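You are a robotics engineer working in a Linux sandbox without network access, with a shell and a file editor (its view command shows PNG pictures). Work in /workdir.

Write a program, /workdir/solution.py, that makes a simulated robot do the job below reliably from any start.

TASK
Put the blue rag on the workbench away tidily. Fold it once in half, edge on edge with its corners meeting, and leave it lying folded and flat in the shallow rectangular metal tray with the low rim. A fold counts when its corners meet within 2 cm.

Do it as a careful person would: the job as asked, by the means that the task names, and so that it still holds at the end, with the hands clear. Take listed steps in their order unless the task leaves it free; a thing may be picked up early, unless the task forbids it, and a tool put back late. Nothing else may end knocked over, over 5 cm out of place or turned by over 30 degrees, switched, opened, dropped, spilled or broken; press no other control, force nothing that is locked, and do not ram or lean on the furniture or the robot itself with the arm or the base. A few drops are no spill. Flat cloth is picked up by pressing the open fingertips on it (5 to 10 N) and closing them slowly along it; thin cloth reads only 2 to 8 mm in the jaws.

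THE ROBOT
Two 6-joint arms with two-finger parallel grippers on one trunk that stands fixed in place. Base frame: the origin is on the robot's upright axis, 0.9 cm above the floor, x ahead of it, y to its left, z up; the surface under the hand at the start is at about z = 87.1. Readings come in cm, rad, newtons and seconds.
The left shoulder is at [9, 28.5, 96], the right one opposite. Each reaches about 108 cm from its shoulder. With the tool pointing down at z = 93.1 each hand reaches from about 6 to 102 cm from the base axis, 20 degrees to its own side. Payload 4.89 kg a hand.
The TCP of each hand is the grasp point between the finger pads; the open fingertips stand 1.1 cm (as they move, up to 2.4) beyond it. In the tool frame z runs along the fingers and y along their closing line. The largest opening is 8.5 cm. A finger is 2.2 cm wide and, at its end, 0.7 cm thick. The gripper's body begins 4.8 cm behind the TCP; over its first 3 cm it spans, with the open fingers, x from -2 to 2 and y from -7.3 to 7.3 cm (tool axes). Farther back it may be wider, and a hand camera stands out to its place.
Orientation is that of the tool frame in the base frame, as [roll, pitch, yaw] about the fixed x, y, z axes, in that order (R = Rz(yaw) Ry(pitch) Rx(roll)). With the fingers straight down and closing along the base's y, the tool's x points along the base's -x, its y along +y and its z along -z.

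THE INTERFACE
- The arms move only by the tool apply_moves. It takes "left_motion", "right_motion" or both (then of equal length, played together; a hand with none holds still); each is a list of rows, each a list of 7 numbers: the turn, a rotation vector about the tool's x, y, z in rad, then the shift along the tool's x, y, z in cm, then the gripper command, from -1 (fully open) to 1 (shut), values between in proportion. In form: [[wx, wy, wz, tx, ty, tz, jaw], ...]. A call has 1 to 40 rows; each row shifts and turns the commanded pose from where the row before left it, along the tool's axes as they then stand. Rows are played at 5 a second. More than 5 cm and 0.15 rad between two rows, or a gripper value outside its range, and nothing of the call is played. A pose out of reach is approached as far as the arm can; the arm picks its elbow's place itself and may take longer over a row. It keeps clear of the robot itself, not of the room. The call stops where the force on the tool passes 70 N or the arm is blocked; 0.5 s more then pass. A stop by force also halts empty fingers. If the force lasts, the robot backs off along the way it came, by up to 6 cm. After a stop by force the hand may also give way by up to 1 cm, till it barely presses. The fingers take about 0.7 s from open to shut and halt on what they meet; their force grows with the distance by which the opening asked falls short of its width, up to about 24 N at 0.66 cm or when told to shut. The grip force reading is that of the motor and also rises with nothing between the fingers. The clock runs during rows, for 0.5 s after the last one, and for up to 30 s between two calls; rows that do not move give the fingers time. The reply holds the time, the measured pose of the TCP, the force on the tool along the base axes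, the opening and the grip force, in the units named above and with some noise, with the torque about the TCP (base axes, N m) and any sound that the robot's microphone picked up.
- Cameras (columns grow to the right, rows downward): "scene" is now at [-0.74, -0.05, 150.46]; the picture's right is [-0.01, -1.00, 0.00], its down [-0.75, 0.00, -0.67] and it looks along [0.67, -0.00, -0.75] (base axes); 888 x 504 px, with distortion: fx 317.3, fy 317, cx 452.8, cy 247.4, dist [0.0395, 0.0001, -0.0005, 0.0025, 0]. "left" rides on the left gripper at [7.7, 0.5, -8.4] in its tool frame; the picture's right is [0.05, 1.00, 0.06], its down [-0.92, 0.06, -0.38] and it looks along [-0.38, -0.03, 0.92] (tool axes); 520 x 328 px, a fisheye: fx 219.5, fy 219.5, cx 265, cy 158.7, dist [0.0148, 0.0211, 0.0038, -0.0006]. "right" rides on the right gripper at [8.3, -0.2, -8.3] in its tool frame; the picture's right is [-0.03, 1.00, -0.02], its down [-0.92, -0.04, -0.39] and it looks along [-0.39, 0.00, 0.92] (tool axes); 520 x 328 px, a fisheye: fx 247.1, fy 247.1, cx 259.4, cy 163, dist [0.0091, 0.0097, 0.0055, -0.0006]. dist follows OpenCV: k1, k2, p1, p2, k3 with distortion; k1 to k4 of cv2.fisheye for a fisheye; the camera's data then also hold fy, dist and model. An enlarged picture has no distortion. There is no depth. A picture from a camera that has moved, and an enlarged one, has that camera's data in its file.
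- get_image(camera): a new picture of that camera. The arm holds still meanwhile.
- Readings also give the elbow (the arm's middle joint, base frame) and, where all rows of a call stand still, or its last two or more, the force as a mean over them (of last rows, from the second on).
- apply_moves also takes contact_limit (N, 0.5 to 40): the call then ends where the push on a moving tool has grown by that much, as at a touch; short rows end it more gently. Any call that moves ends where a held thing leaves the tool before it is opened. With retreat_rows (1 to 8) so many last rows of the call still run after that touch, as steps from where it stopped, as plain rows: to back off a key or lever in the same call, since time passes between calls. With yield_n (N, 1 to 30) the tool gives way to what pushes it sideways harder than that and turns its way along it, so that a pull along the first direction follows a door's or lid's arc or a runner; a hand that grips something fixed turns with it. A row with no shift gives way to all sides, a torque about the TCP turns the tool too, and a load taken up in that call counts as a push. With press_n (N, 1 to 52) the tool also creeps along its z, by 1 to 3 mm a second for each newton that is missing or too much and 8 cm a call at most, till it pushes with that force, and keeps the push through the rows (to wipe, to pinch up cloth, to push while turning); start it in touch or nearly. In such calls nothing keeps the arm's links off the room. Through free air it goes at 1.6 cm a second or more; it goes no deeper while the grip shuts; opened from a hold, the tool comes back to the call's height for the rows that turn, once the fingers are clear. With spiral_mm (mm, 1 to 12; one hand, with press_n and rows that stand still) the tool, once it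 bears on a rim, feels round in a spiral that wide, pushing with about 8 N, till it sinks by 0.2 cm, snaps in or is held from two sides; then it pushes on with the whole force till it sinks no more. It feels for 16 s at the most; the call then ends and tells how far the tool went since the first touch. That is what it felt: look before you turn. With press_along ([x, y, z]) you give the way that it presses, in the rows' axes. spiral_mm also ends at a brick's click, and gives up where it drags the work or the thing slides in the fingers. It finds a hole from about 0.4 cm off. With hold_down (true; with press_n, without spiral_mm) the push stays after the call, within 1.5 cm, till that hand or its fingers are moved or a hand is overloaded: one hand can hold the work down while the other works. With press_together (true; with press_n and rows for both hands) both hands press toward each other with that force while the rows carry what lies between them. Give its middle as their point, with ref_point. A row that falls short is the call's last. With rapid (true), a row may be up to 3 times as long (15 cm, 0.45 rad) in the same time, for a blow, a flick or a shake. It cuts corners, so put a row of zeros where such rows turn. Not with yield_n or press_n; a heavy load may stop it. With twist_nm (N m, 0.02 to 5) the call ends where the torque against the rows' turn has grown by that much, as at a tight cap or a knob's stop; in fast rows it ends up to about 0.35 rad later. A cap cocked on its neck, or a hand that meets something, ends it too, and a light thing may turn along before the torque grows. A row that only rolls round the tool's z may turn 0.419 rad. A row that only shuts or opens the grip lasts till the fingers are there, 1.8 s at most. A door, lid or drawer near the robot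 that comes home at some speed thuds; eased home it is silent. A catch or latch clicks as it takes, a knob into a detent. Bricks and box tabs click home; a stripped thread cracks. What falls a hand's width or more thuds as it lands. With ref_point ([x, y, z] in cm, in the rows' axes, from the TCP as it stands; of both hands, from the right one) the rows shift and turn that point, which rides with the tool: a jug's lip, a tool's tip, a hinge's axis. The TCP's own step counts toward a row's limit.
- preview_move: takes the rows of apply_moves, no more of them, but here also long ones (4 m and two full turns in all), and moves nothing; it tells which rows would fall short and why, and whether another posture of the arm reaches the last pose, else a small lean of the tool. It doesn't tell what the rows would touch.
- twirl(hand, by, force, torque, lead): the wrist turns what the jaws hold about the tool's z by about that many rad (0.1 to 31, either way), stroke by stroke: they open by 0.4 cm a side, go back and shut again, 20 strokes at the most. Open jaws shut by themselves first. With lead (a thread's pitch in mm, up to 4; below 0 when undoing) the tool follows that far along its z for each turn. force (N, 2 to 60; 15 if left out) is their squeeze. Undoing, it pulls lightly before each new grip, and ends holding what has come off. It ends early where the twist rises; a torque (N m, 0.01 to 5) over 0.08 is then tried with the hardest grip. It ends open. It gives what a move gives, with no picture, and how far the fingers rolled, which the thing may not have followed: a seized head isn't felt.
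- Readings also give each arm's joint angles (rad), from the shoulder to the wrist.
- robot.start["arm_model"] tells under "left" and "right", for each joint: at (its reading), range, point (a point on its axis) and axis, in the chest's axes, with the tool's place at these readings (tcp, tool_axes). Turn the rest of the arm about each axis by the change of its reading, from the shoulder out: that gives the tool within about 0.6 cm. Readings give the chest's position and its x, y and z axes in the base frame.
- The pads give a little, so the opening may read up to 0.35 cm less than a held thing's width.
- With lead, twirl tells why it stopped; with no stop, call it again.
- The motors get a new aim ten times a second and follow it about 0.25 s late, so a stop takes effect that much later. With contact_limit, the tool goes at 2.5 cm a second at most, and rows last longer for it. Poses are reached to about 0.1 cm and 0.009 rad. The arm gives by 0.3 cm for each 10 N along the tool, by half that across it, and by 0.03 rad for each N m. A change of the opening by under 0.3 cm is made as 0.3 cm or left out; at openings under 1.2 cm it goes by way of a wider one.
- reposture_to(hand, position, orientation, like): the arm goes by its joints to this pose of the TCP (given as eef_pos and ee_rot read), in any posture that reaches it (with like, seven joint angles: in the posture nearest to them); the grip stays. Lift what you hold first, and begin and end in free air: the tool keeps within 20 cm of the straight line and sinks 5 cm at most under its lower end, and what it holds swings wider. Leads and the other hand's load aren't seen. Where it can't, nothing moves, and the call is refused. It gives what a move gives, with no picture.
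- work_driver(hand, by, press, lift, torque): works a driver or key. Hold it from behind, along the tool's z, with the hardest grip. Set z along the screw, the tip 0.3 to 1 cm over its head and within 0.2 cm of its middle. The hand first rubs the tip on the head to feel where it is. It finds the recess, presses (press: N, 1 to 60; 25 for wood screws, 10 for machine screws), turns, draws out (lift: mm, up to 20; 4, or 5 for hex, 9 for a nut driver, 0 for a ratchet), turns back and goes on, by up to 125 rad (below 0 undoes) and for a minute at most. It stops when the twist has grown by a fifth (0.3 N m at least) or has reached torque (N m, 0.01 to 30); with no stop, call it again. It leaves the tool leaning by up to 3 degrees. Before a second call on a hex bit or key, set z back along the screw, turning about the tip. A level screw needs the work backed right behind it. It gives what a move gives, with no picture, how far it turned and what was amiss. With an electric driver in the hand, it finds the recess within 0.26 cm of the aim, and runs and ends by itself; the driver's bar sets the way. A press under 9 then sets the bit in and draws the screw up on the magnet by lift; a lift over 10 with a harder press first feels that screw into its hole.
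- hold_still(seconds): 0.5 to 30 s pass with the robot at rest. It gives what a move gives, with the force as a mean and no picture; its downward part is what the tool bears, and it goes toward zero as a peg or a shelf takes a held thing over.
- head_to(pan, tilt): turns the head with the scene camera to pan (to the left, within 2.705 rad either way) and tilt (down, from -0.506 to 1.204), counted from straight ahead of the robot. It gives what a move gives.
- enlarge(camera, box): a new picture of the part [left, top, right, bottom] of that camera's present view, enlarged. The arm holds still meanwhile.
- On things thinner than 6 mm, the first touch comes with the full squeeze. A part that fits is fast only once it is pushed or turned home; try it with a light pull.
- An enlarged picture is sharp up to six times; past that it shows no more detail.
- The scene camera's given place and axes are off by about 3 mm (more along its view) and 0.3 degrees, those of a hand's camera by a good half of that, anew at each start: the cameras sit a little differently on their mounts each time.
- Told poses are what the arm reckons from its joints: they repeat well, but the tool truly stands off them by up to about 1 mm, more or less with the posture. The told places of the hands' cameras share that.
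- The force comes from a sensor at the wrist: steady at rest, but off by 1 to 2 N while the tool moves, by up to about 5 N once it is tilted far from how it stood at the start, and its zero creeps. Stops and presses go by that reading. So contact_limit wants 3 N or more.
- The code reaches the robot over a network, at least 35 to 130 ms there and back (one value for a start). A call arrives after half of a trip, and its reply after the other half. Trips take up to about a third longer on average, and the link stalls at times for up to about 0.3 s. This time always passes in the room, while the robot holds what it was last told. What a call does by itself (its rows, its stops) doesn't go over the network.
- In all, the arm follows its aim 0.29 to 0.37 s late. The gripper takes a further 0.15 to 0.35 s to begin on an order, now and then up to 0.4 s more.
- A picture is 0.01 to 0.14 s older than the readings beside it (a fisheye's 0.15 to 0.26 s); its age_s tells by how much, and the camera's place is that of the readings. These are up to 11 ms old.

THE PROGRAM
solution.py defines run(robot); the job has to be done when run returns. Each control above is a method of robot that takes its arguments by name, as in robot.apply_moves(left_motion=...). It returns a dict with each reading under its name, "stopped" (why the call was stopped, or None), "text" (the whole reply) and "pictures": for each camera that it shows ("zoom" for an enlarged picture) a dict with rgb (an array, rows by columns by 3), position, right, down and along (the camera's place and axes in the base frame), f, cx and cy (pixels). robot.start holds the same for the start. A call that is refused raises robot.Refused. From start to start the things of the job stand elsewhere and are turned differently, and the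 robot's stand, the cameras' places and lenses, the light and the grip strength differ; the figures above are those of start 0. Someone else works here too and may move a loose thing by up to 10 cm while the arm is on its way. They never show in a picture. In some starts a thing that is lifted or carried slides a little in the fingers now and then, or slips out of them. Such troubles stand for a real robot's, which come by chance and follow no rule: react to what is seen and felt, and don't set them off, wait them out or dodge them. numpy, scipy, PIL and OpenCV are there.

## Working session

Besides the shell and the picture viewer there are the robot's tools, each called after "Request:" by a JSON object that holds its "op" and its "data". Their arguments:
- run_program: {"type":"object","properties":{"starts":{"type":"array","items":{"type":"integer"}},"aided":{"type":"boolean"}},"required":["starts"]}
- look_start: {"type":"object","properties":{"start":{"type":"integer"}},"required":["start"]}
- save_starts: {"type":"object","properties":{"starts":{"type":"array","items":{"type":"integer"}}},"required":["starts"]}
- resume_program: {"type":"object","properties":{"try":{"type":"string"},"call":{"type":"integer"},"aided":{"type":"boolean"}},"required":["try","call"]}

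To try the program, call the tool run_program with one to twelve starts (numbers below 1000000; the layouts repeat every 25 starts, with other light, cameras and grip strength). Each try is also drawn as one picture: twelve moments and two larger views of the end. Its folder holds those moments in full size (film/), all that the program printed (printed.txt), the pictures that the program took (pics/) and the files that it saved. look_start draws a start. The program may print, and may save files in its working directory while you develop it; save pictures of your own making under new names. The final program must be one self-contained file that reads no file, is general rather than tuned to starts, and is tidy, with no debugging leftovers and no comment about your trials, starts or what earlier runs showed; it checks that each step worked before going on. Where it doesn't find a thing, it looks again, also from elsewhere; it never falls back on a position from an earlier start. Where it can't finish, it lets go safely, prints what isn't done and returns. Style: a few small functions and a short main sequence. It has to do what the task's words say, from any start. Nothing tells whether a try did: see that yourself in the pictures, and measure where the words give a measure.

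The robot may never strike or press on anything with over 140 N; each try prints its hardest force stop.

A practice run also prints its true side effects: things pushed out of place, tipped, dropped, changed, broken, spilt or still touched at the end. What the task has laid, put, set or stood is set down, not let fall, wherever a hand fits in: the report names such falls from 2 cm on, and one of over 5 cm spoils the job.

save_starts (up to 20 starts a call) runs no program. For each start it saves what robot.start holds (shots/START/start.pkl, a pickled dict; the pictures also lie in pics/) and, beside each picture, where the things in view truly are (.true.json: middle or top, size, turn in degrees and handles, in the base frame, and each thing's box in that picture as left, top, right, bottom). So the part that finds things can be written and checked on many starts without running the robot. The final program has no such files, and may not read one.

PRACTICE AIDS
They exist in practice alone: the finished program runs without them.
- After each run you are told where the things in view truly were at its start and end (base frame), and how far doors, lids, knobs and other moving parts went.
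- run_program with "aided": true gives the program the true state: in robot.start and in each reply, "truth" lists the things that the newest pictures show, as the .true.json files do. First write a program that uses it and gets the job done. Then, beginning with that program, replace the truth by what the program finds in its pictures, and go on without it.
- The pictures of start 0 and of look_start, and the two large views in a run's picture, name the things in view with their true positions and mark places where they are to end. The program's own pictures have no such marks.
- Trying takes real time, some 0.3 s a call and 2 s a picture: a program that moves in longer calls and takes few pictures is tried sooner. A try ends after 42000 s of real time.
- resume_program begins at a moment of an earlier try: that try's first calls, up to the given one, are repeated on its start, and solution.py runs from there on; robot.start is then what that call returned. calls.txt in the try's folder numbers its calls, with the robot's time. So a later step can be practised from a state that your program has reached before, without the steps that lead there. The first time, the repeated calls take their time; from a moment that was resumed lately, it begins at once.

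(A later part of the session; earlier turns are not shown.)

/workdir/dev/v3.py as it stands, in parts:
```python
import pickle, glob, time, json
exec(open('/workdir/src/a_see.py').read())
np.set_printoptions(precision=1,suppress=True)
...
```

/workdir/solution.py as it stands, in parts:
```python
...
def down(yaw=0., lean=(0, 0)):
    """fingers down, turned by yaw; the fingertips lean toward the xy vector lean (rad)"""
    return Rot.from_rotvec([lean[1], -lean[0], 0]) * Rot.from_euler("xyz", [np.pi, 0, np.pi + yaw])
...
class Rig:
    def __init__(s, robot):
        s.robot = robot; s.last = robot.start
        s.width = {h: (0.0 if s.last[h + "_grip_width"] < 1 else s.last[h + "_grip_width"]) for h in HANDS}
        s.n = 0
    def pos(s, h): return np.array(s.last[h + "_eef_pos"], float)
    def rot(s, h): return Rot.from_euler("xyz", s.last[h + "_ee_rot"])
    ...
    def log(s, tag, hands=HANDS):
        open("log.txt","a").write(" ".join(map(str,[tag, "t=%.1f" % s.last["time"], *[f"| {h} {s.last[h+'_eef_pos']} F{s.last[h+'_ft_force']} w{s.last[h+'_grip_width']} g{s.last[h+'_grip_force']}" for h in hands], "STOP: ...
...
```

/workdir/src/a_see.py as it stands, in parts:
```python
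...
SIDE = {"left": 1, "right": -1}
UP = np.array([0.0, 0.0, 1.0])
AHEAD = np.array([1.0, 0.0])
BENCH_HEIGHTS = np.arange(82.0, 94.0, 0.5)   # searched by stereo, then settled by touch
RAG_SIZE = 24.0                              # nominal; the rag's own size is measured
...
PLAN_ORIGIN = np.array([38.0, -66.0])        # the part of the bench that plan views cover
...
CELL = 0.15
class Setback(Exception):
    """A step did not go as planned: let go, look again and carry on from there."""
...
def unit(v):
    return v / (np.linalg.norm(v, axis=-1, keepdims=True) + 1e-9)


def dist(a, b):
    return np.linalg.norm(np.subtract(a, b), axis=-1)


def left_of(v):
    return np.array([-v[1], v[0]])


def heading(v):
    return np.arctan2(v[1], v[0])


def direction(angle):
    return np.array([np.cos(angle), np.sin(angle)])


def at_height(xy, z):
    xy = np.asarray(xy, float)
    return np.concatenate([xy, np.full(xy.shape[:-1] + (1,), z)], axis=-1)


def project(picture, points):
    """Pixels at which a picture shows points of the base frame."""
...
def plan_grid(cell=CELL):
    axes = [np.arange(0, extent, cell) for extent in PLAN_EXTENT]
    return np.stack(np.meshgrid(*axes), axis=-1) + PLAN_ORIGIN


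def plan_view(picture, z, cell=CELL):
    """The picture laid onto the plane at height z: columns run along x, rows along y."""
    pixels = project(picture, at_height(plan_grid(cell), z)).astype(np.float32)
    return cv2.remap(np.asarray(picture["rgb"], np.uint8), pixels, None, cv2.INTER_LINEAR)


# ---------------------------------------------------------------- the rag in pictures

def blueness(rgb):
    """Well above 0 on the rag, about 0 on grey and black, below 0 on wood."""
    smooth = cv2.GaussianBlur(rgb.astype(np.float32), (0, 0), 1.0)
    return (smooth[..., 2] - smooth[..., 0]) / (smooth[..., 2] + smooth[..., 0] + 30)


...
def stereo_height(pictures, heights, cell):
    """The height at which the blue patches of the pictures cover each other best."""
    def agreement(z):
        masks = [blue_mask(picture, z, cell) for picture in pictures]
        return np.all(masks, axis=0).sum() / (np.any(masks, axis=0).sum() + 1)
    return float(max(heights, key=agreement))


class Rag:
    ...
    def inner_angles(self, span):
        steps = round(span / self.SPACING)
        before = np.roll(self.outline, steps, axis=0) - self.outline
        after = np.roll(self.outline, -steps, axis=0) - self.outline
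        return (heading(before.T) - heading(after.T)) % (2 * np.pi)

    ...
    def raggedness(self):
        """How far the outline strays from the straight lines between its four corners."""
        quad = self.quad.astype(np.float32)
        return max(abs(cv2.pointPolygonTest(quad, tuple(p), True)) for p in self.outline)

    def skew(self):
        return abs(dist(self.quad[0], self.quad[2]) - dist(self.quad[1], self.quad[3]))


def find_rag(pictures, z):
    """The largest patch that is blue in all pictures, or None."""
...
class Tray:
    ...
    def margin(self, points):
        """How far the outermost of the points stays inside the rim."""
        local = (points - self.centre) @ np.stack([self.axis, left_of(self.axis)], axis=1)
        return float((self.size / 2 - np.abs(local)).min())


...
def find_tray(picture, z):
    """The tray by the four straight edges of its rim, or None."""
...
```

```bash
cd /workdir; cat > src/b_arm.py <<'E'
# ---------------------------------------------------------------- the arms

TIP = 2.4        # from the TCP to the ends of the shut fingers
WIDEST = 8.5
STRETCH = 80.5   # from shoulder to wrist, a little short of the straight arm


@dataclass
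class Pose:
    tip: np.ndarray
    rotation: Rotation
    opening: float

    @property
    def tcp(self):
        return self.tip - self.rotation.apply([0, 0, TIP])

    def moved(self, shift=0.0, opening=None):
        return Pose(self.tip + shift, self.rotation, self.opening if opening is None else opening)


def turn(yaw):
    return Rotation.from_rotvec(UP * yaw)


def lean(toward, angle):
    """The turn that swings the fingertips toward a level direction."""
    return Rotation.from_rotvec(at_height(-angle * left_of(toward), 0))


def fingers_down(yaw=0.0):
    """Fingers closing across the direction yaw, with the camera behind them."""
    return Rotation.from_euler("xyz", [np.pi, 0, np.pi + yaw])


def shoulder(hand):
    return np.array([6.0, 42.0 * SIDE[hand], 96.0])


def wrist_joints(hand, pose):
    """The centres of the three wrist joints, from the forearm to the hand."""
    fingers = pose.rotation.apply(UP)
    last = pose.tcp - 24.2 * fingers
    out = (last - shoulder(hand))[:2]
    swing = heading(out) + SIDE[hand] * np.arcsin(13.4 / np.linalg.norm(out))
    across = at_height(left_of(direction(swing)), 0)
    middle = last - 10 * unit(np.cross(fingers, across))
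    return middle + 12.7 * SIDE[hand] * across, middle, last


def in_reach(hand, pose):
    return dist(wrist_joints(hand, pose)[0], shoulder(hand)) <= STRETCH


def reaching(hand, pose):
    """The pose, leant away from the shoulder as little as brings it within reach."""
    outward = unit((pose.tip - shoulder(hand))[:2])
    for angle in np.arange(0, 0.9, 0.02):
        leant = Pose(pose.tip, lean(outward, angle) * pose.rotation, pose.opening)
        if in_reach(hand, leant):
            break
    return leant


def arm_spheres(hand, pose):
    """Spheres that cover the wrist, the gripper and its camera: centres and radii."""
    x, y, z = pose.rotation.as_matrix().T
    first, middle, last = wrist_joints(hand, pose)
    body = pose.tcp - 11 * z
    rods = [(first, middle, 4), (1.2 * middle - 0.2 * last, last, 4), (last - 2 * z, body + 2 * z, 4.2),
            (body - 4.5 * x, body + 8.5 * x + 1.6 * z, 2.2), (body + 4 * z - 5 * y, body + 4 * z + 5 * y, 2)]
    return np.concatenate([np.linspace(a, b, 12) for a, b, _ in rods]), np.repeat([r[2] for r in rods], 12)


def gap_between(poses):
    (a, ra), (b, rb) = (arm_spheres(hand, poses[hand]) for hand in SIDE)
    return (dist(a[:, None], b) - ra[:, None] - rb).min()


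def rows_between(a, b, count):
    spin = (a.rotation.inv() * b.rotation).as_rotvec() / count
    shift = (b.tcp - a.tcp) / count
    jaw = np.clip(1 - 2 * b.opening / WIDEST, -1, 1)
    frames = (a.rotation * Rotation.from_rotvec(spin * i) for i in range(count))
    return [[float(v) for v in (*spin, *frame.inv().apply(shift), jaw)] for frame in frames]


class Arms:
    """Moves the hands through poses of the base frame and keeps the latest readings."""

    def __init__(self, robot):
        self.robot = robot
        self.readings = robot.start
        self.openings = dict.fromkeys(SIDE, WIDEST)

    def pose(self, hand):
        rotation = Rotation.from_euler("xyz", self.readings[hand + "_ee_rot"])
        tip = np.array(self.readings[hand + "_eef_pos"]) + rotation.apply([0, 0, TIP])
        return Pose(tip, rotation, self.openings[hand])

    def holds(self, hand):
        return self.openings[hand] == 0 and self.readings[hand + "_grip_width"] > 0.1

    def move(self, *waypoints, step=3.5, **options):
        """Passes through waypoints, each a pose by hand; tells why it stopped, or None."""
        previous = {hand: self.pose(hand) for hand in waypoints[0]}
        rows = {hand: [] for hand in previous}
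        for poses in waypoints:
            count = 1 + int(max(max(dist(a.tcp, poses[hand].tcp) / step,
                                    (a.rotation.inv() * poses[hand].rotation).magnitude() / 0.12)
                                for hand, a in previous.items()))
            for hand in rows:
                rows[hand] += rows_between(previous[hand], poses[hand], count)
            previous = poses
        while any(rows.values()):
            self.readings = self.robot.apply_moves(
                **{hand + "_motion": rows[hand][:40] for hand in rows}, **options)
            rows = {hand: [] if self.readings["stopped"] else rows[hand][40:] for hand in rows}
        self.openings.update({hand: pose.opening for hand, pose in previous.items()})
        return self.readings["stopped"]

    def go(self, *waypoints, step=3.5):
        """A move through free air, which has to arrive."""
        waypoints = [{hand: reaching(hand, p) for hand, p in poses.items()} for poses in waypoints]
        stopped = self.move(*waypoints, step=step)
        if stopped or any(dist(self.pose(h).tip, p.tip) > 1.5 for h, p in waypoints[-1].items()):
            raise Setback(stopped or "a hand did not get where it was sent")

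    def picture(self, camera):
        return self.robot.get_image(camera=camera)["pictures"][camera]

    def close_up(self, camera, centre, z, reach=21.0):
        """An enlarged picture of the bench around a place."""
        whole = self.picture(camera)
        around = centre + reach * np.array(list(product((-1, 0, 1), repeat=2)))
        pixels = np.clip(project(whole, at_height(around, z)), 0, whole["rgb"].shape[1::-1])
        box = [int(v) for v in (*pixels.min(axis=0), *pixels.max(axis=0))]
        return self.robot.enlarge(camera=camera, box=box)["pictures"]["zoom"]


E
cat > src/c_act.py <<'E'
# ---------------------------------------------------------------- looking

@dataclass
class Bench:
    """What has been learnt about this workbench."""
    z: float               # height of its top
    spot: np.ndarray       # where the rag first lay, so there is room to work on it
    rag_size: float = RAG_SIZE
    folded: bool = False   # the rag was last laid down from a fold along its middle


def viewing_pose(hand, target, z, aside=0.0):
    """A pose whose camera sees the bench around the target, clear of the fingers."""
    for angle in np.arange(0.05, 0.7, 0.05):
        rotation = lean(AHEAD, angle) * fingers_down()
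        tip = at_height(target + [0, aside], z) - rotation.apply([2.4, 0, 28.8])
        pose = Pose(tip, rotation, WIDEST)
        if in_reach(hand, pose):
            break
    return pose


def parked(hand, z):
    return Pose(np.array([52.0, 34.0 * SIDE[hand], z + 28]), fingers_down(), WIDEST)


def spot_rag(arms, z):
    """The rag's rough place by the head camera, which looks around until it shows."""
    for pan, tilt in ((-0.1, 0.7), (0.3, 0.8), (-0.5, 0.8), (0.0, 1.0)):
        arms.robot.head_to(pan=pan, tilt=tilt)
        pictures = [arms.picture(camera) for camera in ("scene", *SIDE)]
        for other in pictures[1:]:
            rag = find_rag([pictures[0], other], z)
            if rag:
                return rag.centre
        arms.go({hand: parked(hand, z) for hand in SIDE})
    raise Setback("the rag is not to be seen on the bench")


def rag_pictures(arms, near, z):
    """Close-ups from both hands, taken again until they are centred on the rag."""
    for _ in range(4):
        arms.go({hand: viewing_pose(hand, near, z, 12 * SIDE[hand]) for hand in SIDE})
        pictures = [arms.close_up(hand, near, z) for hand in SIDE]
        rag = find_rag(pictures, z)
        if rag and dist(rag.centre, near) < 3.5:
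            return pictures
        near = rag.centre if rag else spot_rag(arms, z)
    raise Setback("there is no clear view of the rag")


def survey(arms):
    z = BENCH_HEIGHTS.mean()
    pictures = rag_pictures(arms, spot_rag(arms, z), z)
    z = stereo_height(pictures, BENCH_HEIGHTS, 0.5)
    z = stereo_height(pictures, z + np.arange(-0.5, 0.6, 0.1), 0.25) - 0.4
    rag = find_rag(pictures, z)
    size = np.clip(np.sort(rag.sides)[2] + 0.4, 0.92 * RAG_SIZE, 1.08 * RAG_SIZE)
    return Bench(z, (rag.outline.min(axis=0) + rag.outline.max(axis=0)) / 2, size)


def look_at_rag(arms, bench, near):
    return find_rag(rag_pictures(arms, near, bench.z + 0.2), bench.z + 0.2)


def look_at_tray(arms, bench):
    """Sights the tray from the hand or the head, then measures it from straight above."""
    for lookout in ([0, -30], [-8, -40], [8, -20], [0, 15]):
        rough = find_tray(arms.picture("right"), bench.z) or find_tray(arms.picture("scene"), bench.z)
        near = rough.centre if rough else bench.spot + lookout
        arms.go({"left": parked("left", bench.z), "right": viewing_pose("right", near, bench.z)})
        tray = find_tray(arms.close_up("right", near, bench.z), bench.z)
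        if tray and dist(tray.centre, near) < 5:
            return tray
    raise Setback("the tray is not to be seen")


def misfit(picture, rag, z):
    """The area near a hand's camera where the rag is not as it was seen before."""
    view = plan_view(picture, z)
    blue = blueness(view)
    near = dist(plan_grid(), picture["position"][:2]) < 17
    slack = np.ones((9, 9), np.uint8)
    appeared = (blue > 0.2) & (cv2.dilate(rag.mask, slack) == 0)
    vanished = (blue < -0.05) & (view.max(axis=2) > 110) & (cv2.erode(rag.mask, slack) > 0)
    return ((appeared | vanished) & near).sum() * CELL ** 2


# ---------------------------------------------------------------- handling cloth

def pinch_poses(points, yaw, z, opening):
    """The most upright poses over the points that close along yaw and keep the arms apart."""
    along = direction(yaw)

    def choices(hand):
        usual = direction(-0.6 * SIDE[hand])
        facing = left_of(along) * np.sign(left_of(along) @ usual)
        for angle in np.arange(-0.5, 0.51, 0.1):
            rotation = lean(facing, angle) * fingers_down(heading(facing))
            pose = Pose(at_height(points[hand], z + 1.1 * abs(np.sin(angle))), rotation, opening)
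            if in_reach(hand, pose.moved(6 * UP)):
                yield abs(angle), pose
    for choice in sorted(product(*map(choices, points)), key=lambda c: sum(a * a for a, _ in c)):
        poses = {hand: pose for hand, (_, pose) in zip(points, choice)}
        if len(poses) == 1 or gap_between(poses) > 2.5:
            return poses
    return None


def pinch(arms, rag, poses, z, tolerance):
    """Presses the fingertips on the rag and shuts them slowly, so that it rises between them."""
    def shifted(up=0.0, opening=None):
        return {hand: pose.moved(up * UP, opening) for hand, pose in poses.items()}
    arms.go(shifted(18), shifted(5))
    if not arms.move(shifted(-2), step=0.4, contact_limit=4):
        raise Setback("the fingers felt no bench")
    if any(arms.pose(hand).tip[2] > pose.tip[2] + 1.2 for hand, pose in poses.items()):
        raise Setback("a hand met something above the rag")
    if max(misfit(arms.picture(hand), rag, z) for hand in poses) > tolerance:
        raise Setback("the rag has moved")
    poses = {hand: arms.pose(hand) for hand in poses}
    opening = min(pose.opening for pose in poses.values())
    openings = [opening] * 5 + list(np.arange(1.25, opening - 0.35, 0.45)[::-1]) + [0, 0]
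    arms.move(*(shifted(opening=o) for o in openings), press_n=7)
    if not all(arms.holds(hand) for hand in poses):
        raise Setback("the fingers caught no cloth")


class Hold:
    """The rag in one or both hands, which move as one; yaw points from them into the cloth."""

    def __init__(self, arms, hands, yaw):
        self.arms, self.yaw = arms, yaw
        tips = np.array([arms.pose(hand).tip for hand in hands])
        self.place, self.z = tips.mean(axis=0)[:2], tips[:, 2].mean()
        self.span = dist(tips[0, :2], tips[-1, :2])
        self.rotations = {hand: turn(-yaw) * arms.pose(hand).rotation for hand in hands}

    def poses(self, place, z, yaw, tilt=0.0, opening=0.0):
        along = direction(yaw)
        return {hand: Pose(at_height(place + left_of(along) * SIDE[hand] * self.span / 2, z),
                           lean(along, tilt) * turn(yaw) * rotation, opening)
                for hand, rotation in self.rotations.items()}

    def follow(self, waypoints, step):
        self.arms.go(*waypoints, step=step)
        if not all(self.arms.holds(hand) for hand in self.rotations):
            raise Setback("the rag slipped out")

    def bring(self, place, z, yaw):
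        start, end = np.array([*self.place, self.z, self.yaw]), np.array([*place, z, yaw])
        count = 1 + int(max(dist(start[:3], end[:3]) / 1.8, abs(yaw - self.yaw) / 0.08))
        self.follow([self.poses(p[:2], p[2], p[3]) for p in np.linspace(start, end, count + 1)[1:]], 3.5)
        self.place, self.z, self.yaw = place, z, yaw

    def lay(self, end, floor, hang, drag):
        """Touches the hanging rag's hem down, pays the rest out backward to end, and lets go."""
        def at(ahead, up, tilt, opening=0.0):
            return self.poses(end + direction(self.yaw) * ahead, floor + up, self.yaw, tilt, opening)
        self.follow([at(hang + drag + 1, hang + 1.5, 0.3), at(hang + drag - 2, hang - 1.5, 0.4),
                     at(drag + 0.5, 2, 0.45), at(0, 0.7, 0.45)], 1.3)
        self.arms.go(at(-0.5, 1.3, 0.45, 2.5))
        self.arms.go(at(-3, 3.5, 0.45, 2.5), at(-4, 14, 0.2, 4), step=1.8)


# ---------------------------------------------------------------- the steps

def is_open(rag, size):
    return (np.abs(rag.sides - size).max() < 2.0 and rag.skew() < 1.5
            and rag.raggedness() < 1.8 and rag.area > 0.9 * size ** 2)


def is_folded(rag, size):
    short, _, long, _ = np.sort(rag.sides)
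    return (short > size / 2 - 2 and long > size - 2 and rag.width < size / 2 + 1.8
            and rag.length < size + 1.5 and rag.raggedness() < 1.8)


def edge_grips(rag, size):
    """Pairs of corners that may be the ends of one edge: (doubt, left one, right one)."""
    wide = rag.inner_angles(6.0)
    for i, j in permutations(rag.corners, 2):
        left, right = rag.outline[i], rag.outline[j]
        inward = unit(left_of(right - left))
        between = np.roll(rag.outline, -i, axis=0)[:(j - i) % len(rag.outline) + 1]
        bend = np.abs((between - left) @ inward).max()
        odd = sum(max(0, abs(a[k] - 1.53) - 0.2) for k in (i, j) for a in (rag.angles, wide))
        doubt = abs(dist(left, right) - size) + max(0, bend - 1) + 5 * odd + 0.8 * abs(heading(inward))
        if abs(heading(inward)) < 2.2 and 16 < dist(left, right) < size + 1.5:
            yield doubt, left, right


def spread(arms, bench, rag):
    """Hangs the rag from two neighbouring corners, so that it falls open, and lays it out."""
    size = bench.rag_size
    for doubt, left, right in sorted(edge_grips(rag, size), key=lambda grip: grip[0]):
        across = unit(left - right)
        inward = -left_of(across)
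        points = {"left": left + 0.8 * inward - 1.7 * across, "right": right + 0.8 * inward + 1.7 * across}
        poses = pinch_poses(points, heading(inward), bench.z, 3.0)
        if poses:
            break
    else:
        raise Setback("no two corners of the rag can be taken")
    pinch(arms, rag, poses, bench.z, 25)
    hold = Hold(arms, SIDE, heading(inward))
    floor, hang = hold.z, size - 2
    bench.z += hold.z - np.mean([pose.tip[2] for pose in poses.values()])
    end = bench.spot - AHEAD * (size / 2 - 0.5)
    hold.bring(hold.place + 3 * inward, floor + 10, hold.yaw)
    hold.bring(hold.place + 5 * inward, floor + hang + 3, hold.yaw)
    hold.bring(end + AHEAD * (hang + 2), floor + hang + 3, 0.0)
    hold.lay(end, floor, hang, 1.5)
    return bench.spot


def fold(arms, bench, rag):
    """Lifts the open rag by both ends of its midline and lays the doubled halves down."""
    near_right, far_right, far_left, near_left = rag.quad
    left, right = (near_left + far_left) / 2, (near_right + far_right) / 2
    across = unit(left - right)
    yaw = heading(-left_of(across))
    poses = pinch_poses({"left": left - 2.3 * across, "right": right + 2.3 * across}, yaw, bench.z, 3.0)
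    if not poses:
        raise Setback("the rag's midline is out of reach")
    pinch(arms, rag, poses, bench.z, 25)
    hold = Hold(arms, SIDE, yaw)
    floor, hang = hold.z, bench.rag_size / 2 - 1.6
    bench.z += hold.z - np.mean([pose.tip[2] for pose in poses.values()])
    end = bench.spot - AHEAD * 8
    hold.bring(hold.place, floor + hang + 4, yaw)
    hold.bring(end + AHEAD * (hang + 4), floor + hang + 3, 0.0)
    hold.lay(end, floor, hang, 1.5)
    bench.folded = True
    return end + AHEAD * 5


def carry(arms, bench, rag, tray):
    """Takes the folded rag by the middle of one end and lays it lengthwise in the tray."""
    first = np.argmin(rag.sides[:2] + rag.sides[2:])
    ends = ((rag.quad + np.roll(rag.quad, -1, axis=0)) / 2)[first::2]
    held, free = sorted(ends, key=lambda p: p @ direction(0.9))
    inward = unit(free - held)
    poses = pinch_poses({"right": held + 1.3 * inward}, heading(inward), bench.z, 4.0)
    if not poses:
        raise Setback("the folded rag is out of reach")
    pinch(arms, rag, poses, bench.z, 25)
    hold = Hold(arms, ["right"], heading(inward))
    floor, hang = bench.z + 0.35, bench.rag_size - 1.8
    along = tray.axis * np.sign(tray.axis @ direction(0.9))
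    end = tray.centre - along * (bench.rag_size / 2 - 1.8)
    hold.bring(hold.place + 2 * inward, floor + 10, hold.yaw)
    hold.bring(hold.place - 3 * inward, floor + hang + 4, hold.yaw)
    hold.bring(end + along * (hang - 2), floor + hang + 4, heading(along))
    hold.lay(end, floor, hang, 0.0)
    return tray.centre


def run(robot):
    arms = Arms(robot)
    bench = survey(arms)
    near = bench.spot
    for _ in range(6):
        rag = look_at_rag(arms, bench, near)
        if bench.folded and is_folded(rag, bench.rag_size):
            tray = look_at_tray(arms, bench)
            if tray.margin(rag.outline) > 0.4:
                print("done")
                return
            near = carry(arms, bench, rag, tray)
        elif is_open(rag, bench.rag_size):
            near = fold(arms, bench, rag)
        else:
            near = spread(arms, bench, rag)
E
cat > dev/hook.py <<'E'


# ================= development hook
import pickle as _pk, traceback as _tb, re as _re
np.set_printoptions(precision=1, suppress=True, linewidth=250)
def _log(*a):
    with open("log.txt", "a") as f: f.write(" ".join(map(str, a)) + "\n")
class _Spy:
    def __init__(s, r): s.r = r; s.start = r.start; s.Refused = r.Refused; s.n = 0; s.seen = None
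    def __getattr__(s, name):
        def call(**kw):
            rep = getattr(s.r, name)(**kw); s.n += 1
            if name == "apply_moves":
                hs = [h for h in SIDE if h + "_motion" in kw]
                _log(f"  {s.n} t={rep['time']} n={len(kw[hs[0]+'_motion'])}", {k: v for k, v in kw.items() if "motion" not in k} or "",
                     *[f"{h[0]}{rep[h+'_eef_pos']} F{np.array(rep[h+'_ft_force'])} w{rep[h+'_grip_width']} g{rep[h+'_grip_force']}" for h in hs],
                     *[l[:150] for l in rep["text"].split("head pan")[-1].split("\n")[1:] if "as was asked" not in l and not l.startswith("truth")], *_re.findall(r"sound.*", rep["text"]))
            elif "truth" in rep and name in ("enlarge", "get_image"):
                t = [x for x in rep["truth"] if x["name"] == "blue rag"]
                if t and str(t[0]["own_corners"]) != s.seen:
                    t = t[0]; s.seen = str(t["own_corners"]); _log(f"  {s.n} TRUE", t["own_corners"], t["top_z"], t["lies_open"])
            return rep
        return call
def _wrap(name, show):
    f = globals()[name]
    def g(*a, **k):
        if show is None: _log(name.upper())
        r = f(*a, **k)
        if show: _log(name, show(r, *a))
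        return r
    globals()[name] = g
_looks = []
def _show_rag(r, *a):
    return r and f"c{r.centre} A{r.area:.0f} sides{r.sides} box {r.length:.1f}x{r.width:.1f} rag{r.raggedness():.1f} skew{r.skew():.1f} ang{np.degrees(r.angles[r.corners]).astype(int)}"
def _keep(p, arms, near, z, *a):
    _looks.append((p, near, z, arms.robot.seen)); _pk.dump(_looks, open("looks.pkl", "wb")); return len(_looks) - 1
_wrap("look_at_rag", _show_rag); _wrap("rag_pictures", _keep)
_wrap("survey", lambda r, *a: r); _wrap("look_at_tray", lambda r, *a: f"{r.centre} {np.degrees(heading(r.axis)):.0f} {r.size} {r.score:.2f}"); _wrap("misfit", lambda r, *a: np.round(r, 1))
for _n in ("spread", "fold", "carry", "let_go", "draw_out", "put_down"):
    if _n in globals(): _wrap(_n, None)
_run = run
def run(robot):
    try: _run(_Spy(robot))
    except Exception as e:
        _log(_tb.format_exc()); print("EXC", repr(e)[:200])
E
cat > dev/build.sh <<'E'
#!/bin/bash
# build.sh -> final; build.sh dev/hook.py [...] -> with logging
cd /workdir; cat src/a_see.py src/b_arm.py src/c_act.py "$@" > solution.py; python3 -c "import solution"
E
chmod +x dev/build.sh; dev/build.sh dev/hook.py
cat > dev/looks.py <<'E'
# looks.py run-dirs... : one row of plan views per try -> dev/s.png
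import sys, pickle, os
sys.path.insert(0,'/workdir'); exec(open('/workdir/src/a_see.py').read())
rows=[]; S=int(os.environ.get('S',220)); N=int(os.environ.get('N',8))
for d in sys.argv[1:]:
    ims=[]
    for k,(p,near,z,seen) in enumerate(pickle.load(open(d+'/looks.pkl','rb'))):
        im=plan_view(p[1],z).copy(); r=find_rag(p,z)
        px=lambda q: tuple(int(v) for v in np.round((np.array(q[:2])-PLAN_ORIGIN)/CELL))
        if r:
            for q in r.outline[r.corners]: cv2.circle(im,px(q),3,(255,255,0),1)
        for q in eval(seen or '[]'): cv2.circle(im,px(q),1,(255,0,0),-1)
        im=cv2.getRectSubPix(im,(260,260),px(r.centre if r else near)).transpose(1,0,2)[::-1,::-1,::-1]
        im=cv2.resize(im,(S,S),interpolation=cv2.INTER_AREA); cv2.putText(im,d.split('start')[-1]+':'+str(k),(3,14),0,.5,(0,0,255),1); ims.append(im)
    rows+=ims
while len(rows)%N: rows.append(rows[0]*0)
cv2.imwrite('/workdir/dev/s.png',np.vstack([np.hstack(rows[k:k+N]) for k in range(0,len(rows),N)]))
E
```

```text
(no output)
```

Request:
{"op": "run_program", "data": {"starts": [8,5,12,4], "aided": true}}

```text
start 8: the program ran to its end; ended at 121 s after 55 calls; force stops 0; side effects: rag is still touched; picture: runs/008_start8/film.png
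truly, at the start (base frame, cm): blue rag middle [78.8, 13.6, 88.1], its own corners [[68.2, -0.4, 88.1], [91.9, 2.7, 88.1], [89.0, 26.7, 88.1], [65.3, 23.7, 88.2]], 100% lying open; hatch lid pan top [83.1, -13.7, 88.2], turned 10.0 degrees; rough welded bracket middle [70.8, 51.0, 88.7], turned 75.0 degrees; hatch lid pan middle [83.1, -13.7, 88.8], turned 10.0 degrees; rough welded bracket middle [70.4, 67.2, 88.7], turned 46.0 degrees; sander switch middle [83.6, 58.1, 92.3], turned to -0.0 degrees (shut 0.0, open 36.0)
truly, at the end (base frame, cm): blue rag middle [82.5, -14.4, 95.7], its own corners [[77.1, -24.5, 88.5], [70.0, -17.6, 99.5], [93.2, -13.9, 100.5], [92.6, -13.9, 100.4]], 34% lying open; hatch lid pan top [83.1, -13.7, 88.2], turned 10.0 degrees; hatch lid pan middle [83.1, -13.7, 88.8], turned 10.0 degrees; hand brush middle [106.1, -3.5, 91.9], turned 8.0 degrees; parts bin middle [109.1, 13.0, 94.3], turned -90.0 degrees; right workbench drawer middle [83.4, 13.5, 74.2], slid to 0.0 (shut 0.0, open 38.5)
truly, parts that move: sander switch turns from 0 (shut) to 36 (open) degrees: -0 at the start, -0 to -0 on the way, -0 at the end; sanding disc turns from 0 (shut) to 360 (open) degrees: 0 at the start, 0 to 0 on the way, 0 at the end; parts scale tare button slides from 0 (shut) to 2 (open) mm: -0 at the start, -0 to -0 on the way, -0 at the end; right workbench drawer slides from 0 (shut) to 385 (open) mm: 0 at the start, 0 to 0 on the way, 0 at the end
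EXC Setback('stopped in row 3 (left hand): the arm was blocked (arm near the other arm); the commanded pose is now the measured one')

start 5: the program ran to its end; ended at 291 s after 117 calls; force stops 0; side effects: none; picture: runs/008_start5/film.png
truly, at the start (base frame, cm): blue rag middle [75.7, 1.5, 88.6], its own corners [[65.4, -12.8, 88.5], [77.9, 4.0, 89.5], [87.2, 13.0, 88.5], [63.4, 11.3, 88.6]], 85% lying open; hatch lid pan top [68.8, -31.9, 88.6], turned 80.0 degrees; rough welded bracket middle [70.3, 39.2, 89.1], turned 55.0 degrees; hatch lid pan middle [68.8, -31.9, 89.2], turned 80.0 degrees; sander switch middle [83.5, 44.9, 92.7], turned to -0.0 degrees (shut 0.0, open 36.0); rough welded bracket middle [65.8, 56.3, 89.1], turned 47.0 degrees; sanding disc middle [94.1, 45.9, 100.9], turned to 0.0 degrees (shut 0.0, open 360.0)
truly, at the end (base frame, cm): blue rag middle [68.0, 0.1, 88.7], its own corners [[74.7, -11.5, 88.5], [72.6, -12.5, 88.5], [73.3, 11.4, 89.1], [71.1, 12.1, 89.4]], 50% lying open; hatch lid pan top [68.8, -31.9, 88.6], turned 80.0 degrees; hatch lid pan middle [68.8, -31.9, 89.2], turned 80.0 degrees; rough welded bracket middle [70.3, 39.2, 89.1], turned 55.0 degrees; right workbench drawer middle [80.8, 0.4, 74.6], slid to 0.0 (shut 0.0, open 38.5); parts scale tare button middle [98.4, 7.8, 90.3], slid to -0.0 (shut 0.0, open 0.2); sander switch middle [83.5, 44.9, 92.7], turned to -0.0 degrees (shut 0.0, open 36.0)
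truly, parts that move: sander switch turns from 0 (shut) to 36 (open) degrees: -0 at the start, -0 to -0 on the way, -0 at the end; sanding disc turns from 0 (shut) to 360 (open) degrees: 0 at the start, 0 to 0 on the way, 0 at the end; parts scale tare button slides from 0 (shut) to 2 (open) mm: -0 at the start, -0 to -0 on the way, -0 at the end; right workbench drawer slides from 0 (shut) to 385 (open) mm: 0 at the start, 0 to 0 on the way, 0 at the end

start 12: the program ran to its end; ended at 27 s after 26 calls; force stops 0; side effects: rag is still touched; picture: runs/008_start12/film.png
truly, at the start (base frame, cm): blue rag middle [78.7, 1.1, 87.6], its own corners [[66.2, -11.0, 87.5], [90.2, -11.3, 87.5], [90.2, 12.8, 87.5], [71.7, 6.4, 88.1]], 98% lying open; hatch lid pan top [68.2, -28.3, 87.5], turned -23.0 degrees; hatch lid pan middle [68.2, -28.3, 88.2], turned -23.0 degrees; rough welded bracket middle [77.3, 45.8, 88.0], turned 22.0 degrees; rough welded bracket middle [76.2, 57.5, 88.0], turned 62.0 degrees
truly, at the end (base frame, cm): blue rag middle [78.4, -2.4, 97.3], its own corners [[66.5, -4.0, 107.6], [89.9, -4.6, 107.6], [90.1, 0.5, 87.5], [68.8, -0.8, 87.6]], 28% lying open; hatch lid pan top [68.2, -28.3, 87.5], turned -23.0 degrees; parts scale tare button middle [101.1, 1.7, 89.3], slid to -0.0 (shut 0.0, open 0.2); parts bin middle [107.7, -13.1, 93.6], turned -94.0 degrees; parts scale middle [110.2, 6.5, 88.3], turned -95.0 degrees; hatch lid pan middle [68.2, -28.3, 88.2], turned -23.0 degrees; hand brush middle [102.8, -27.8, 91.3], turned 0.0 degrees; right workbench drawer middle [83.4, 0.5, 73.5], slid to 0.0 (shut 0.0, open 38.5)
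truly, parts that move: parts scale tare button slides from 0 (shut) to 2 (open) mm: -0 at the start, -0 to -0 on the way, -0 at the end; sanding disc turns from 0 (shut) to 360 (open) degrees: 0 at the start, 0 to 0 on the way, 0 at the end; sander switch turns from 0 (shut) to 36 (open) degrees: -0 at the start, -0 to -0 on the way, -0 at the end; right workbench drawer slides from 0 (shut) to 385 (open) mm: 0 at the start, 0 to 0 on the way, 0 at the end
EXC Setback('a hand did not get where it was sent')

start 4: the program ran to its end; ended at 125 s after 65 calls; force stops 0; side effects: none; picture: runs/008_start4/film.png
truly, at the start (base frame, cm): blue rag middle [73.4, -2.1, 87.8], its own corners [[62.1, -14.2, 87.5], [80.1, -15.6, 87.5], [85.8, 7.7, 87.5], [62.2, 10.0, 87.6]], 92% lying open; hatch lid pan top [75.2, -28.1, 87.6], turned 7.0 degrees; hatch lid pan middle [75.2, -28.1, 88.3], turned 7.0 degrees; rough welded bracket middle [74.3, 38.5, 88.1], turned 31.0 degrees; rough welded bracket middle [66.2, 55.2, 88.1], turned -12.0 degrees; sander switch middle [83.8, 42.2, 91.7], turned to -0.0 degrees (shut 0.0, open 36.0); parts scale tare button middle [92.5, 20.9, 89.4], slid to -0.0 (shut 0.0, open 0.2)
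truly, at the end (base frame, cm): blue rag middle [73.6, -28.6, 88.2], its own corners [[62.2, -35.0, 88.4], [61.7, -34.0, 87.9], [85.4, -32.8, 89.1], [84.8, -30.4, 89.2]], 50% lying open; hatch lid pan top [75.2, -28.1, 87.6], turned 7.0 degrees; hatch lid pan middle [75.2, -28.1, 88.3], turned 7.0 degrees; hand brush middle [99.5, -20.4, 91.3], turned 2.0 degrees; parts bin middle [101.7, -4.8, 93.7], turned -90.0 degrees
truly, parts that move: sander switch turns from 0 (shut) to 36 (open) degrees: -0 at the start, -0 to -0 on the way, -0 at the end; parts scale tare button slides from 0 (shut) to 2 (open) mm: -0 at the start, -0 to -0 on the way, -0 at the end; sanding disc turns from 0 (shut) to 360 (open) degrees: 0 at the start, 0 to 0 on the way, 0 at the end; right workbench drawer slides from 0 (shut) to 385 (open) mm: 0 at the start, 0 to 0 on the way, 0 at the end
EXC Setback('a hand did not get where it was sent')
```

```bash
cd /workdir && cat src/a_see.py
```

```text
"""Fold the blue rag in half and leave it lying flat in the shallow metal tray.

The program looks, does the step that the rag's state calls for, and looks again:
a rumpled rag is spread, an open one is folded, a folded one is carried to the tray.
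Lengths are in cm, angles in rad, places in the base frame.
"""
from dataclasses import dataclass
from itertools import permutations, product

import cv2
import numpy as np
from scipy import ndimage
from scipy.spatial.transform import Rotation

SIDE = {"left": 1, "right": -1}
UP = np.array([0.0, 0.0, 1.0])
AHEAD = np.array([1.0, 0.0])

BENCH_HEIGHTS = np.arange(82.0, 94.0, 0.5)   # searched by stereo, then settled by touch
RAG_SIZE = 24.0                              # nominal; the rag's own size is measured
TRAY_SIZE = np.array([29.0, 20.0])           # nominal, over the rim
RIM_HEIGHT = 1.5

PLAN_ORIGIN = np.array([38.0, -66.0])        # the part of the bench that plan views cover
PLAN_EXTENT = np.array([76.0, 116.0])
CELL = 0.15


class Setback(Exception):
    """A step did not go as planned: let go, look again and carry on from there."""


# ---------------------------------------------------------------- geometry

def unit(v):
    return v / (np.linalg.norm(v, axis=-1, keepdims=True) + 1e-9)


def dist(a, b):
    return np.linalg.norm(np.subtract(a, b), axis=-1)


def left_of(v):
    return np.array([-v[1], v[0]])


def heading(v):
    return np.arctan2(v[1], v[0])


def direction(angle):
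    return np.array([np.cos(angle), np.sin(angle)])


def at_height(xy, z):
    xy = np.asarray(xy, float)
    return np.concatenate([xy, np.full(xy.shape[:-1] + (1,), z)], axis=-1)


def project(picture, points):
    """Pixels at which a picture shows points of the base frame."""
    rays = points - np.asarray(picture["position"])
    x, y, z = (rays @ np.asarray(picture[axis]) for axis in ("right", "down", "along"))
    k = picture.get("dist")
    if picture.get("model") == "fisheye":
        radius = np.hypot(x, y) + 1e-9
        angle = np.arctan2(radius, z)
        scale = angle * np.polyval([*k[3::-1], 1], angle ** 2) / radius
        u, v = x * scale, y * scale
    else:
        u, v = x / np.maximum(z, 0.1), y / np.maximum(z, 0.1)
        if k is not None:
            r2 = u * u + v * v
            scale = np.polyval([k[4], k[1], k[0], 1], r2)
            u, v = (u * scale + 2 * k[2] * u * v + k[3] * (r2 + 2 * u * u),
                    v * scale + 2 * k[3] * u * v + k[2] * (r2 + 2 * v * v))
    return np.stack([picture["cx"] + picture["f"] * u,
                     picture["cy"] + picture.get("fy", picture["f"]) * v], axis=-1)


def plan_grid(cell=CELL):
    axes = [np.arange(0, extent, cell) for extent in PLAN_EXTENT]
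    return np.stack(np.meshgrid(*axes), axis=-1) + PLAN_ORIGIN


def plan_view(picture, z, cell=CELL):
    """The picture laid onto the plane at height z: columns run along x, rows along y."""
    pixels = project(picture, at_height(plan_grid(cell), z)).astype(np.float32)
    return cv2.remap(np.asarray(picture["rgb"], np.uint8), pixels, None, cv2.INTER_LINEAR)


# ---------------------------------------------------------------- the rag in pictures

def blueness(rgb):
    """Well above 0 on the rag, about 0 on grey and black, below 0 on wood."""
    smooth = cv2.GaussianBlur(rgb.astype(np.float32), (0, 0), 1.0)
    return (smooth[..., 2] - smooth[..., 0]) / (smooth[..., 2] + smooth[..., 0] + 30)


def blue_mask(picture, z, cell=CELL):
    return blueness(plan_view(picture, z, cell)) > 0.13


def stereo_height(pictures, heights, cell):
    """The height at which the blue patches of the pictures cover each other best."""
    def agreement(z):
        masks = [blue_mask(picture, z, cell) for picture in pictures]
        return np.all(masks, axis=0).sum() / (np.any(masks, axis=0).sum() + 1)
    return float(max(heights, key=agreement))


class Rag:
    """The rag's outline from above, counter-clockwise, with its corners and bounding box."""
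    SPACING = 0.25

    def __init__(self, contour):
        self.mask = np.zeros(plan_grid().shape[:2], np.uint8)
        cv2.fillPoly(self.mask, [contour], 1)
        points = (contour[:, 0] * CELL + PLAN_ORIGIN).astype(np.float32)
        if cv2.contourArea(points, oriented=True) < 0:
            points = points[::-1].copy()
        moments = cv2.moments(points)
        self.area = moments["m00"]
        self.centre = np.array([moments["m10"], moments["m01"]]) / self.area
        self.width, self.length = sorted(cv2.minAreaRect(points)[1])
        along = np.concatenate([[0], np.cumsum(dist(points[1:], points[:-1]))])
        even = np.arange(0, along[-1], self.SPACING)
        self.outline = np.stack([np.interp(even, along, c) for c in points.T], axis=-1)
        self.angles = self.inner_angles(3.0)
        sharpest = ndimage.minimum_filter1d(self.angles, 21, mode="wrap")
        self.corners = np.flatnonzero((self.angles == sharpest) & (self.angles < 2.5))
        self.quad = self.largest_quad()
        self.sides = dist(self.quad, np.roll(self.quad, -1, axis=0))

    def inner_angles(self, span):
        steps = round(span / self.SPACING)
        before = np.roll(self.outline, steps, axis=0) - self.outline
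        after = np.roll(self.outline, -steps, axis=0) - self.outline
        return (heading(before.T) - heading(after.T)) % (2 * np.pi)

    def largest_quad(self):
        """The four outline points that span most area, from the near right one on."""
        picks = [np.argmax(self.outline @ d) for d in ([-1, -1], [1, -1], [1, 1], [-1, 1])]
        for i in list(range(4)) * 3:
            diagonal = self.outline[picks[i - 1]] - self.outline[picks[(i + 1) % 4]]
            picks[i] = np.argmax(self.outline @ left_of(diagonal))
        quad = self.outline[picks]
        return np.roll(quad, -np.argmin(quad.sum(axis=1)), axis=0)

    def raggedness(self):
        """How far the outline strays from the straight lines between its four corners."""
        quad = self.quad.astype(np.float32)
        return max(abs(cv2.pointPolygonTest(quad, tuple(p), True)) for p in self.outline)

    def skew(self):
        return abs(dist(self.quad[0], self.quad[2]) - dist(self.quad[1], self.quad[3]))


def find_rag(pictures, z):
    """The largest patch that is blue in all pictures, or None."""
    mask = np.all([blue_mask(picture, z) for picture in pictures], axis=0).astype(np.uint8)
    mask = cv2.morphologyEx(mask, cv2.MORPH_CLOSE, np.ones((3, 3), np.uint8))
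    contours, _ = cv2.findContours(mask, cv2.RETR_EXTERNAL, cv2.CHAIN_APPROX_NONE)
    contours = [c for c in contours if 50 < cv2.contourArea(c) * CELL ** 2 < 1.5 * RAG_SIZE ** 2]
    return Rag(max(contours, key=cv2.contourArea)) if contours else None


# ---------------------------------------------------------------- the tray in pictures

@dataclass
class Tray:
    centre: np.ndarray
    axis: np.ndarray
    size: np.ndarray
    score: float

    def margin(self, points):
        """How far the outermost of the points stays inside the rim."""
        local = (points - self.centre) @ np.stack([self.axis, left_of(self.axis)], axis=1)
        return float((self.size / 2 - np.abs(local)).min())


def rim_fits(shade, yaw, cell):
    """The best rectangles of about the tray's size that lie at this yaw."""
    span = int(np.hypot(*shade.shape))
    turn = cv2.getRotationMatrix2D((0, 0), np.degrees(yaw), 1)
    turn[:, 2] = span / 2 - turn[:, :2] @ np.array(shade.shape[::-1]) / 2
    turned = cv2.warpAffine(shade, turn, (span, span), borderValue=np.nan)
    dy, dx = (np.nan_to_num(np.abs(g)) for g in np.gradient(turned))
    length, width = (0.9 * TRAY_SIZE / cell).astype(int) | 1
    ends = cv2.blur(np.clip((dx - 2 * dy) / 0.15, 0, 1), (3, width))
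    flanks = cv2.blur(np.clip((dy - 2 * dx) / 0.15, 0, 1), (length, 3))
    for scale in (0.92, 0.95, 0.98, 1.01, 1.04):
        a, b = np.round(scale * TRAY_SIZE / 2 / cell).astype(int)
        score = (np.roll(ends, a, 1) * np.roll(ends, -a, 1)
                 * np.roll(flanks, b, 0) * np.roll(flanks, -b, 0))
        _, best, _, place = cv2.minMaxLoc(score)
        centre = cv2.invertAffineTransform(turn) @ [*place, 1] * cell + PLAN_ORIGIN
        yield Tray(centre, direction(yaw), 2 * cell * np.array([a, b]), max(best, 0) ** 0.25)


def wall_distance(picture, z, centre, outward, guess, length):
    """How far from the tray's centre a wall stands: both its top and its foot show an edge."""
    shade = np.log(np.asarray(picture["rgb"], np.float32) + 20)
    offsets = guess + np.arange(-1.8, 1.8, 0.05)
    along = np.linspace(-0.4, 0.4, 60)[:, None, None] * length * left_of(outward)
    points = centre + offsets[:, None] * outward + along
    evidence = 1.0
    for height in (z, z + RIM_HEIGHT):
        pixels = project(picture, at_height(points, height)).astype(np.float32)
        profile = np.median(cv2.remap(shade, pixels, None, cv2.INTER_LINEAR), axis=0)
        edges = np.abs(np.gradient(profile, axis=0)).sum(axis=1)
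        evidence = evidence * ndimage.gaussian_filter1d(edges, 3)
    return offsets[np.argmax(evidence)]


def find_tray(picture, z):
    """The tray by the four straight edges of its rim, or None."""
    cell = 0.25
    grey = plan_view(picture, z + RIM_HEIGHT, cell).mean(axis=2, dtype=np.float32)
    shade = np.where(ndimage.minimum_filter(grey, 3) > 0, np.log(grey + 20), np.nan)

    def best(yaws):
        return max((t for yaw in yaws for t in rim_fits(shade, yaw, cell)), key=lambda t: t.score)
    tray = best(np.radians(np.arange(-90, 90, 3)))
    tray = best(heading(tray.axis) + np.radians(np.arange(-2, 2.1, 0.5)))
    if tray.score < 0.33:
        return None
    for i, axis in enumerate((tray.axis, left_of(tray.axis))):
        ahead, behind = (wall_distance(picture, z, tray.centre, sign * axis,
                                       tray.size[i] / 2, tray.size[1 - i]) for sign in (1, -1))
        tray.centre = tray.centre + axis * (ahead - behind) / 2
        tray.size[i] = ahead + behind
    return tray
```

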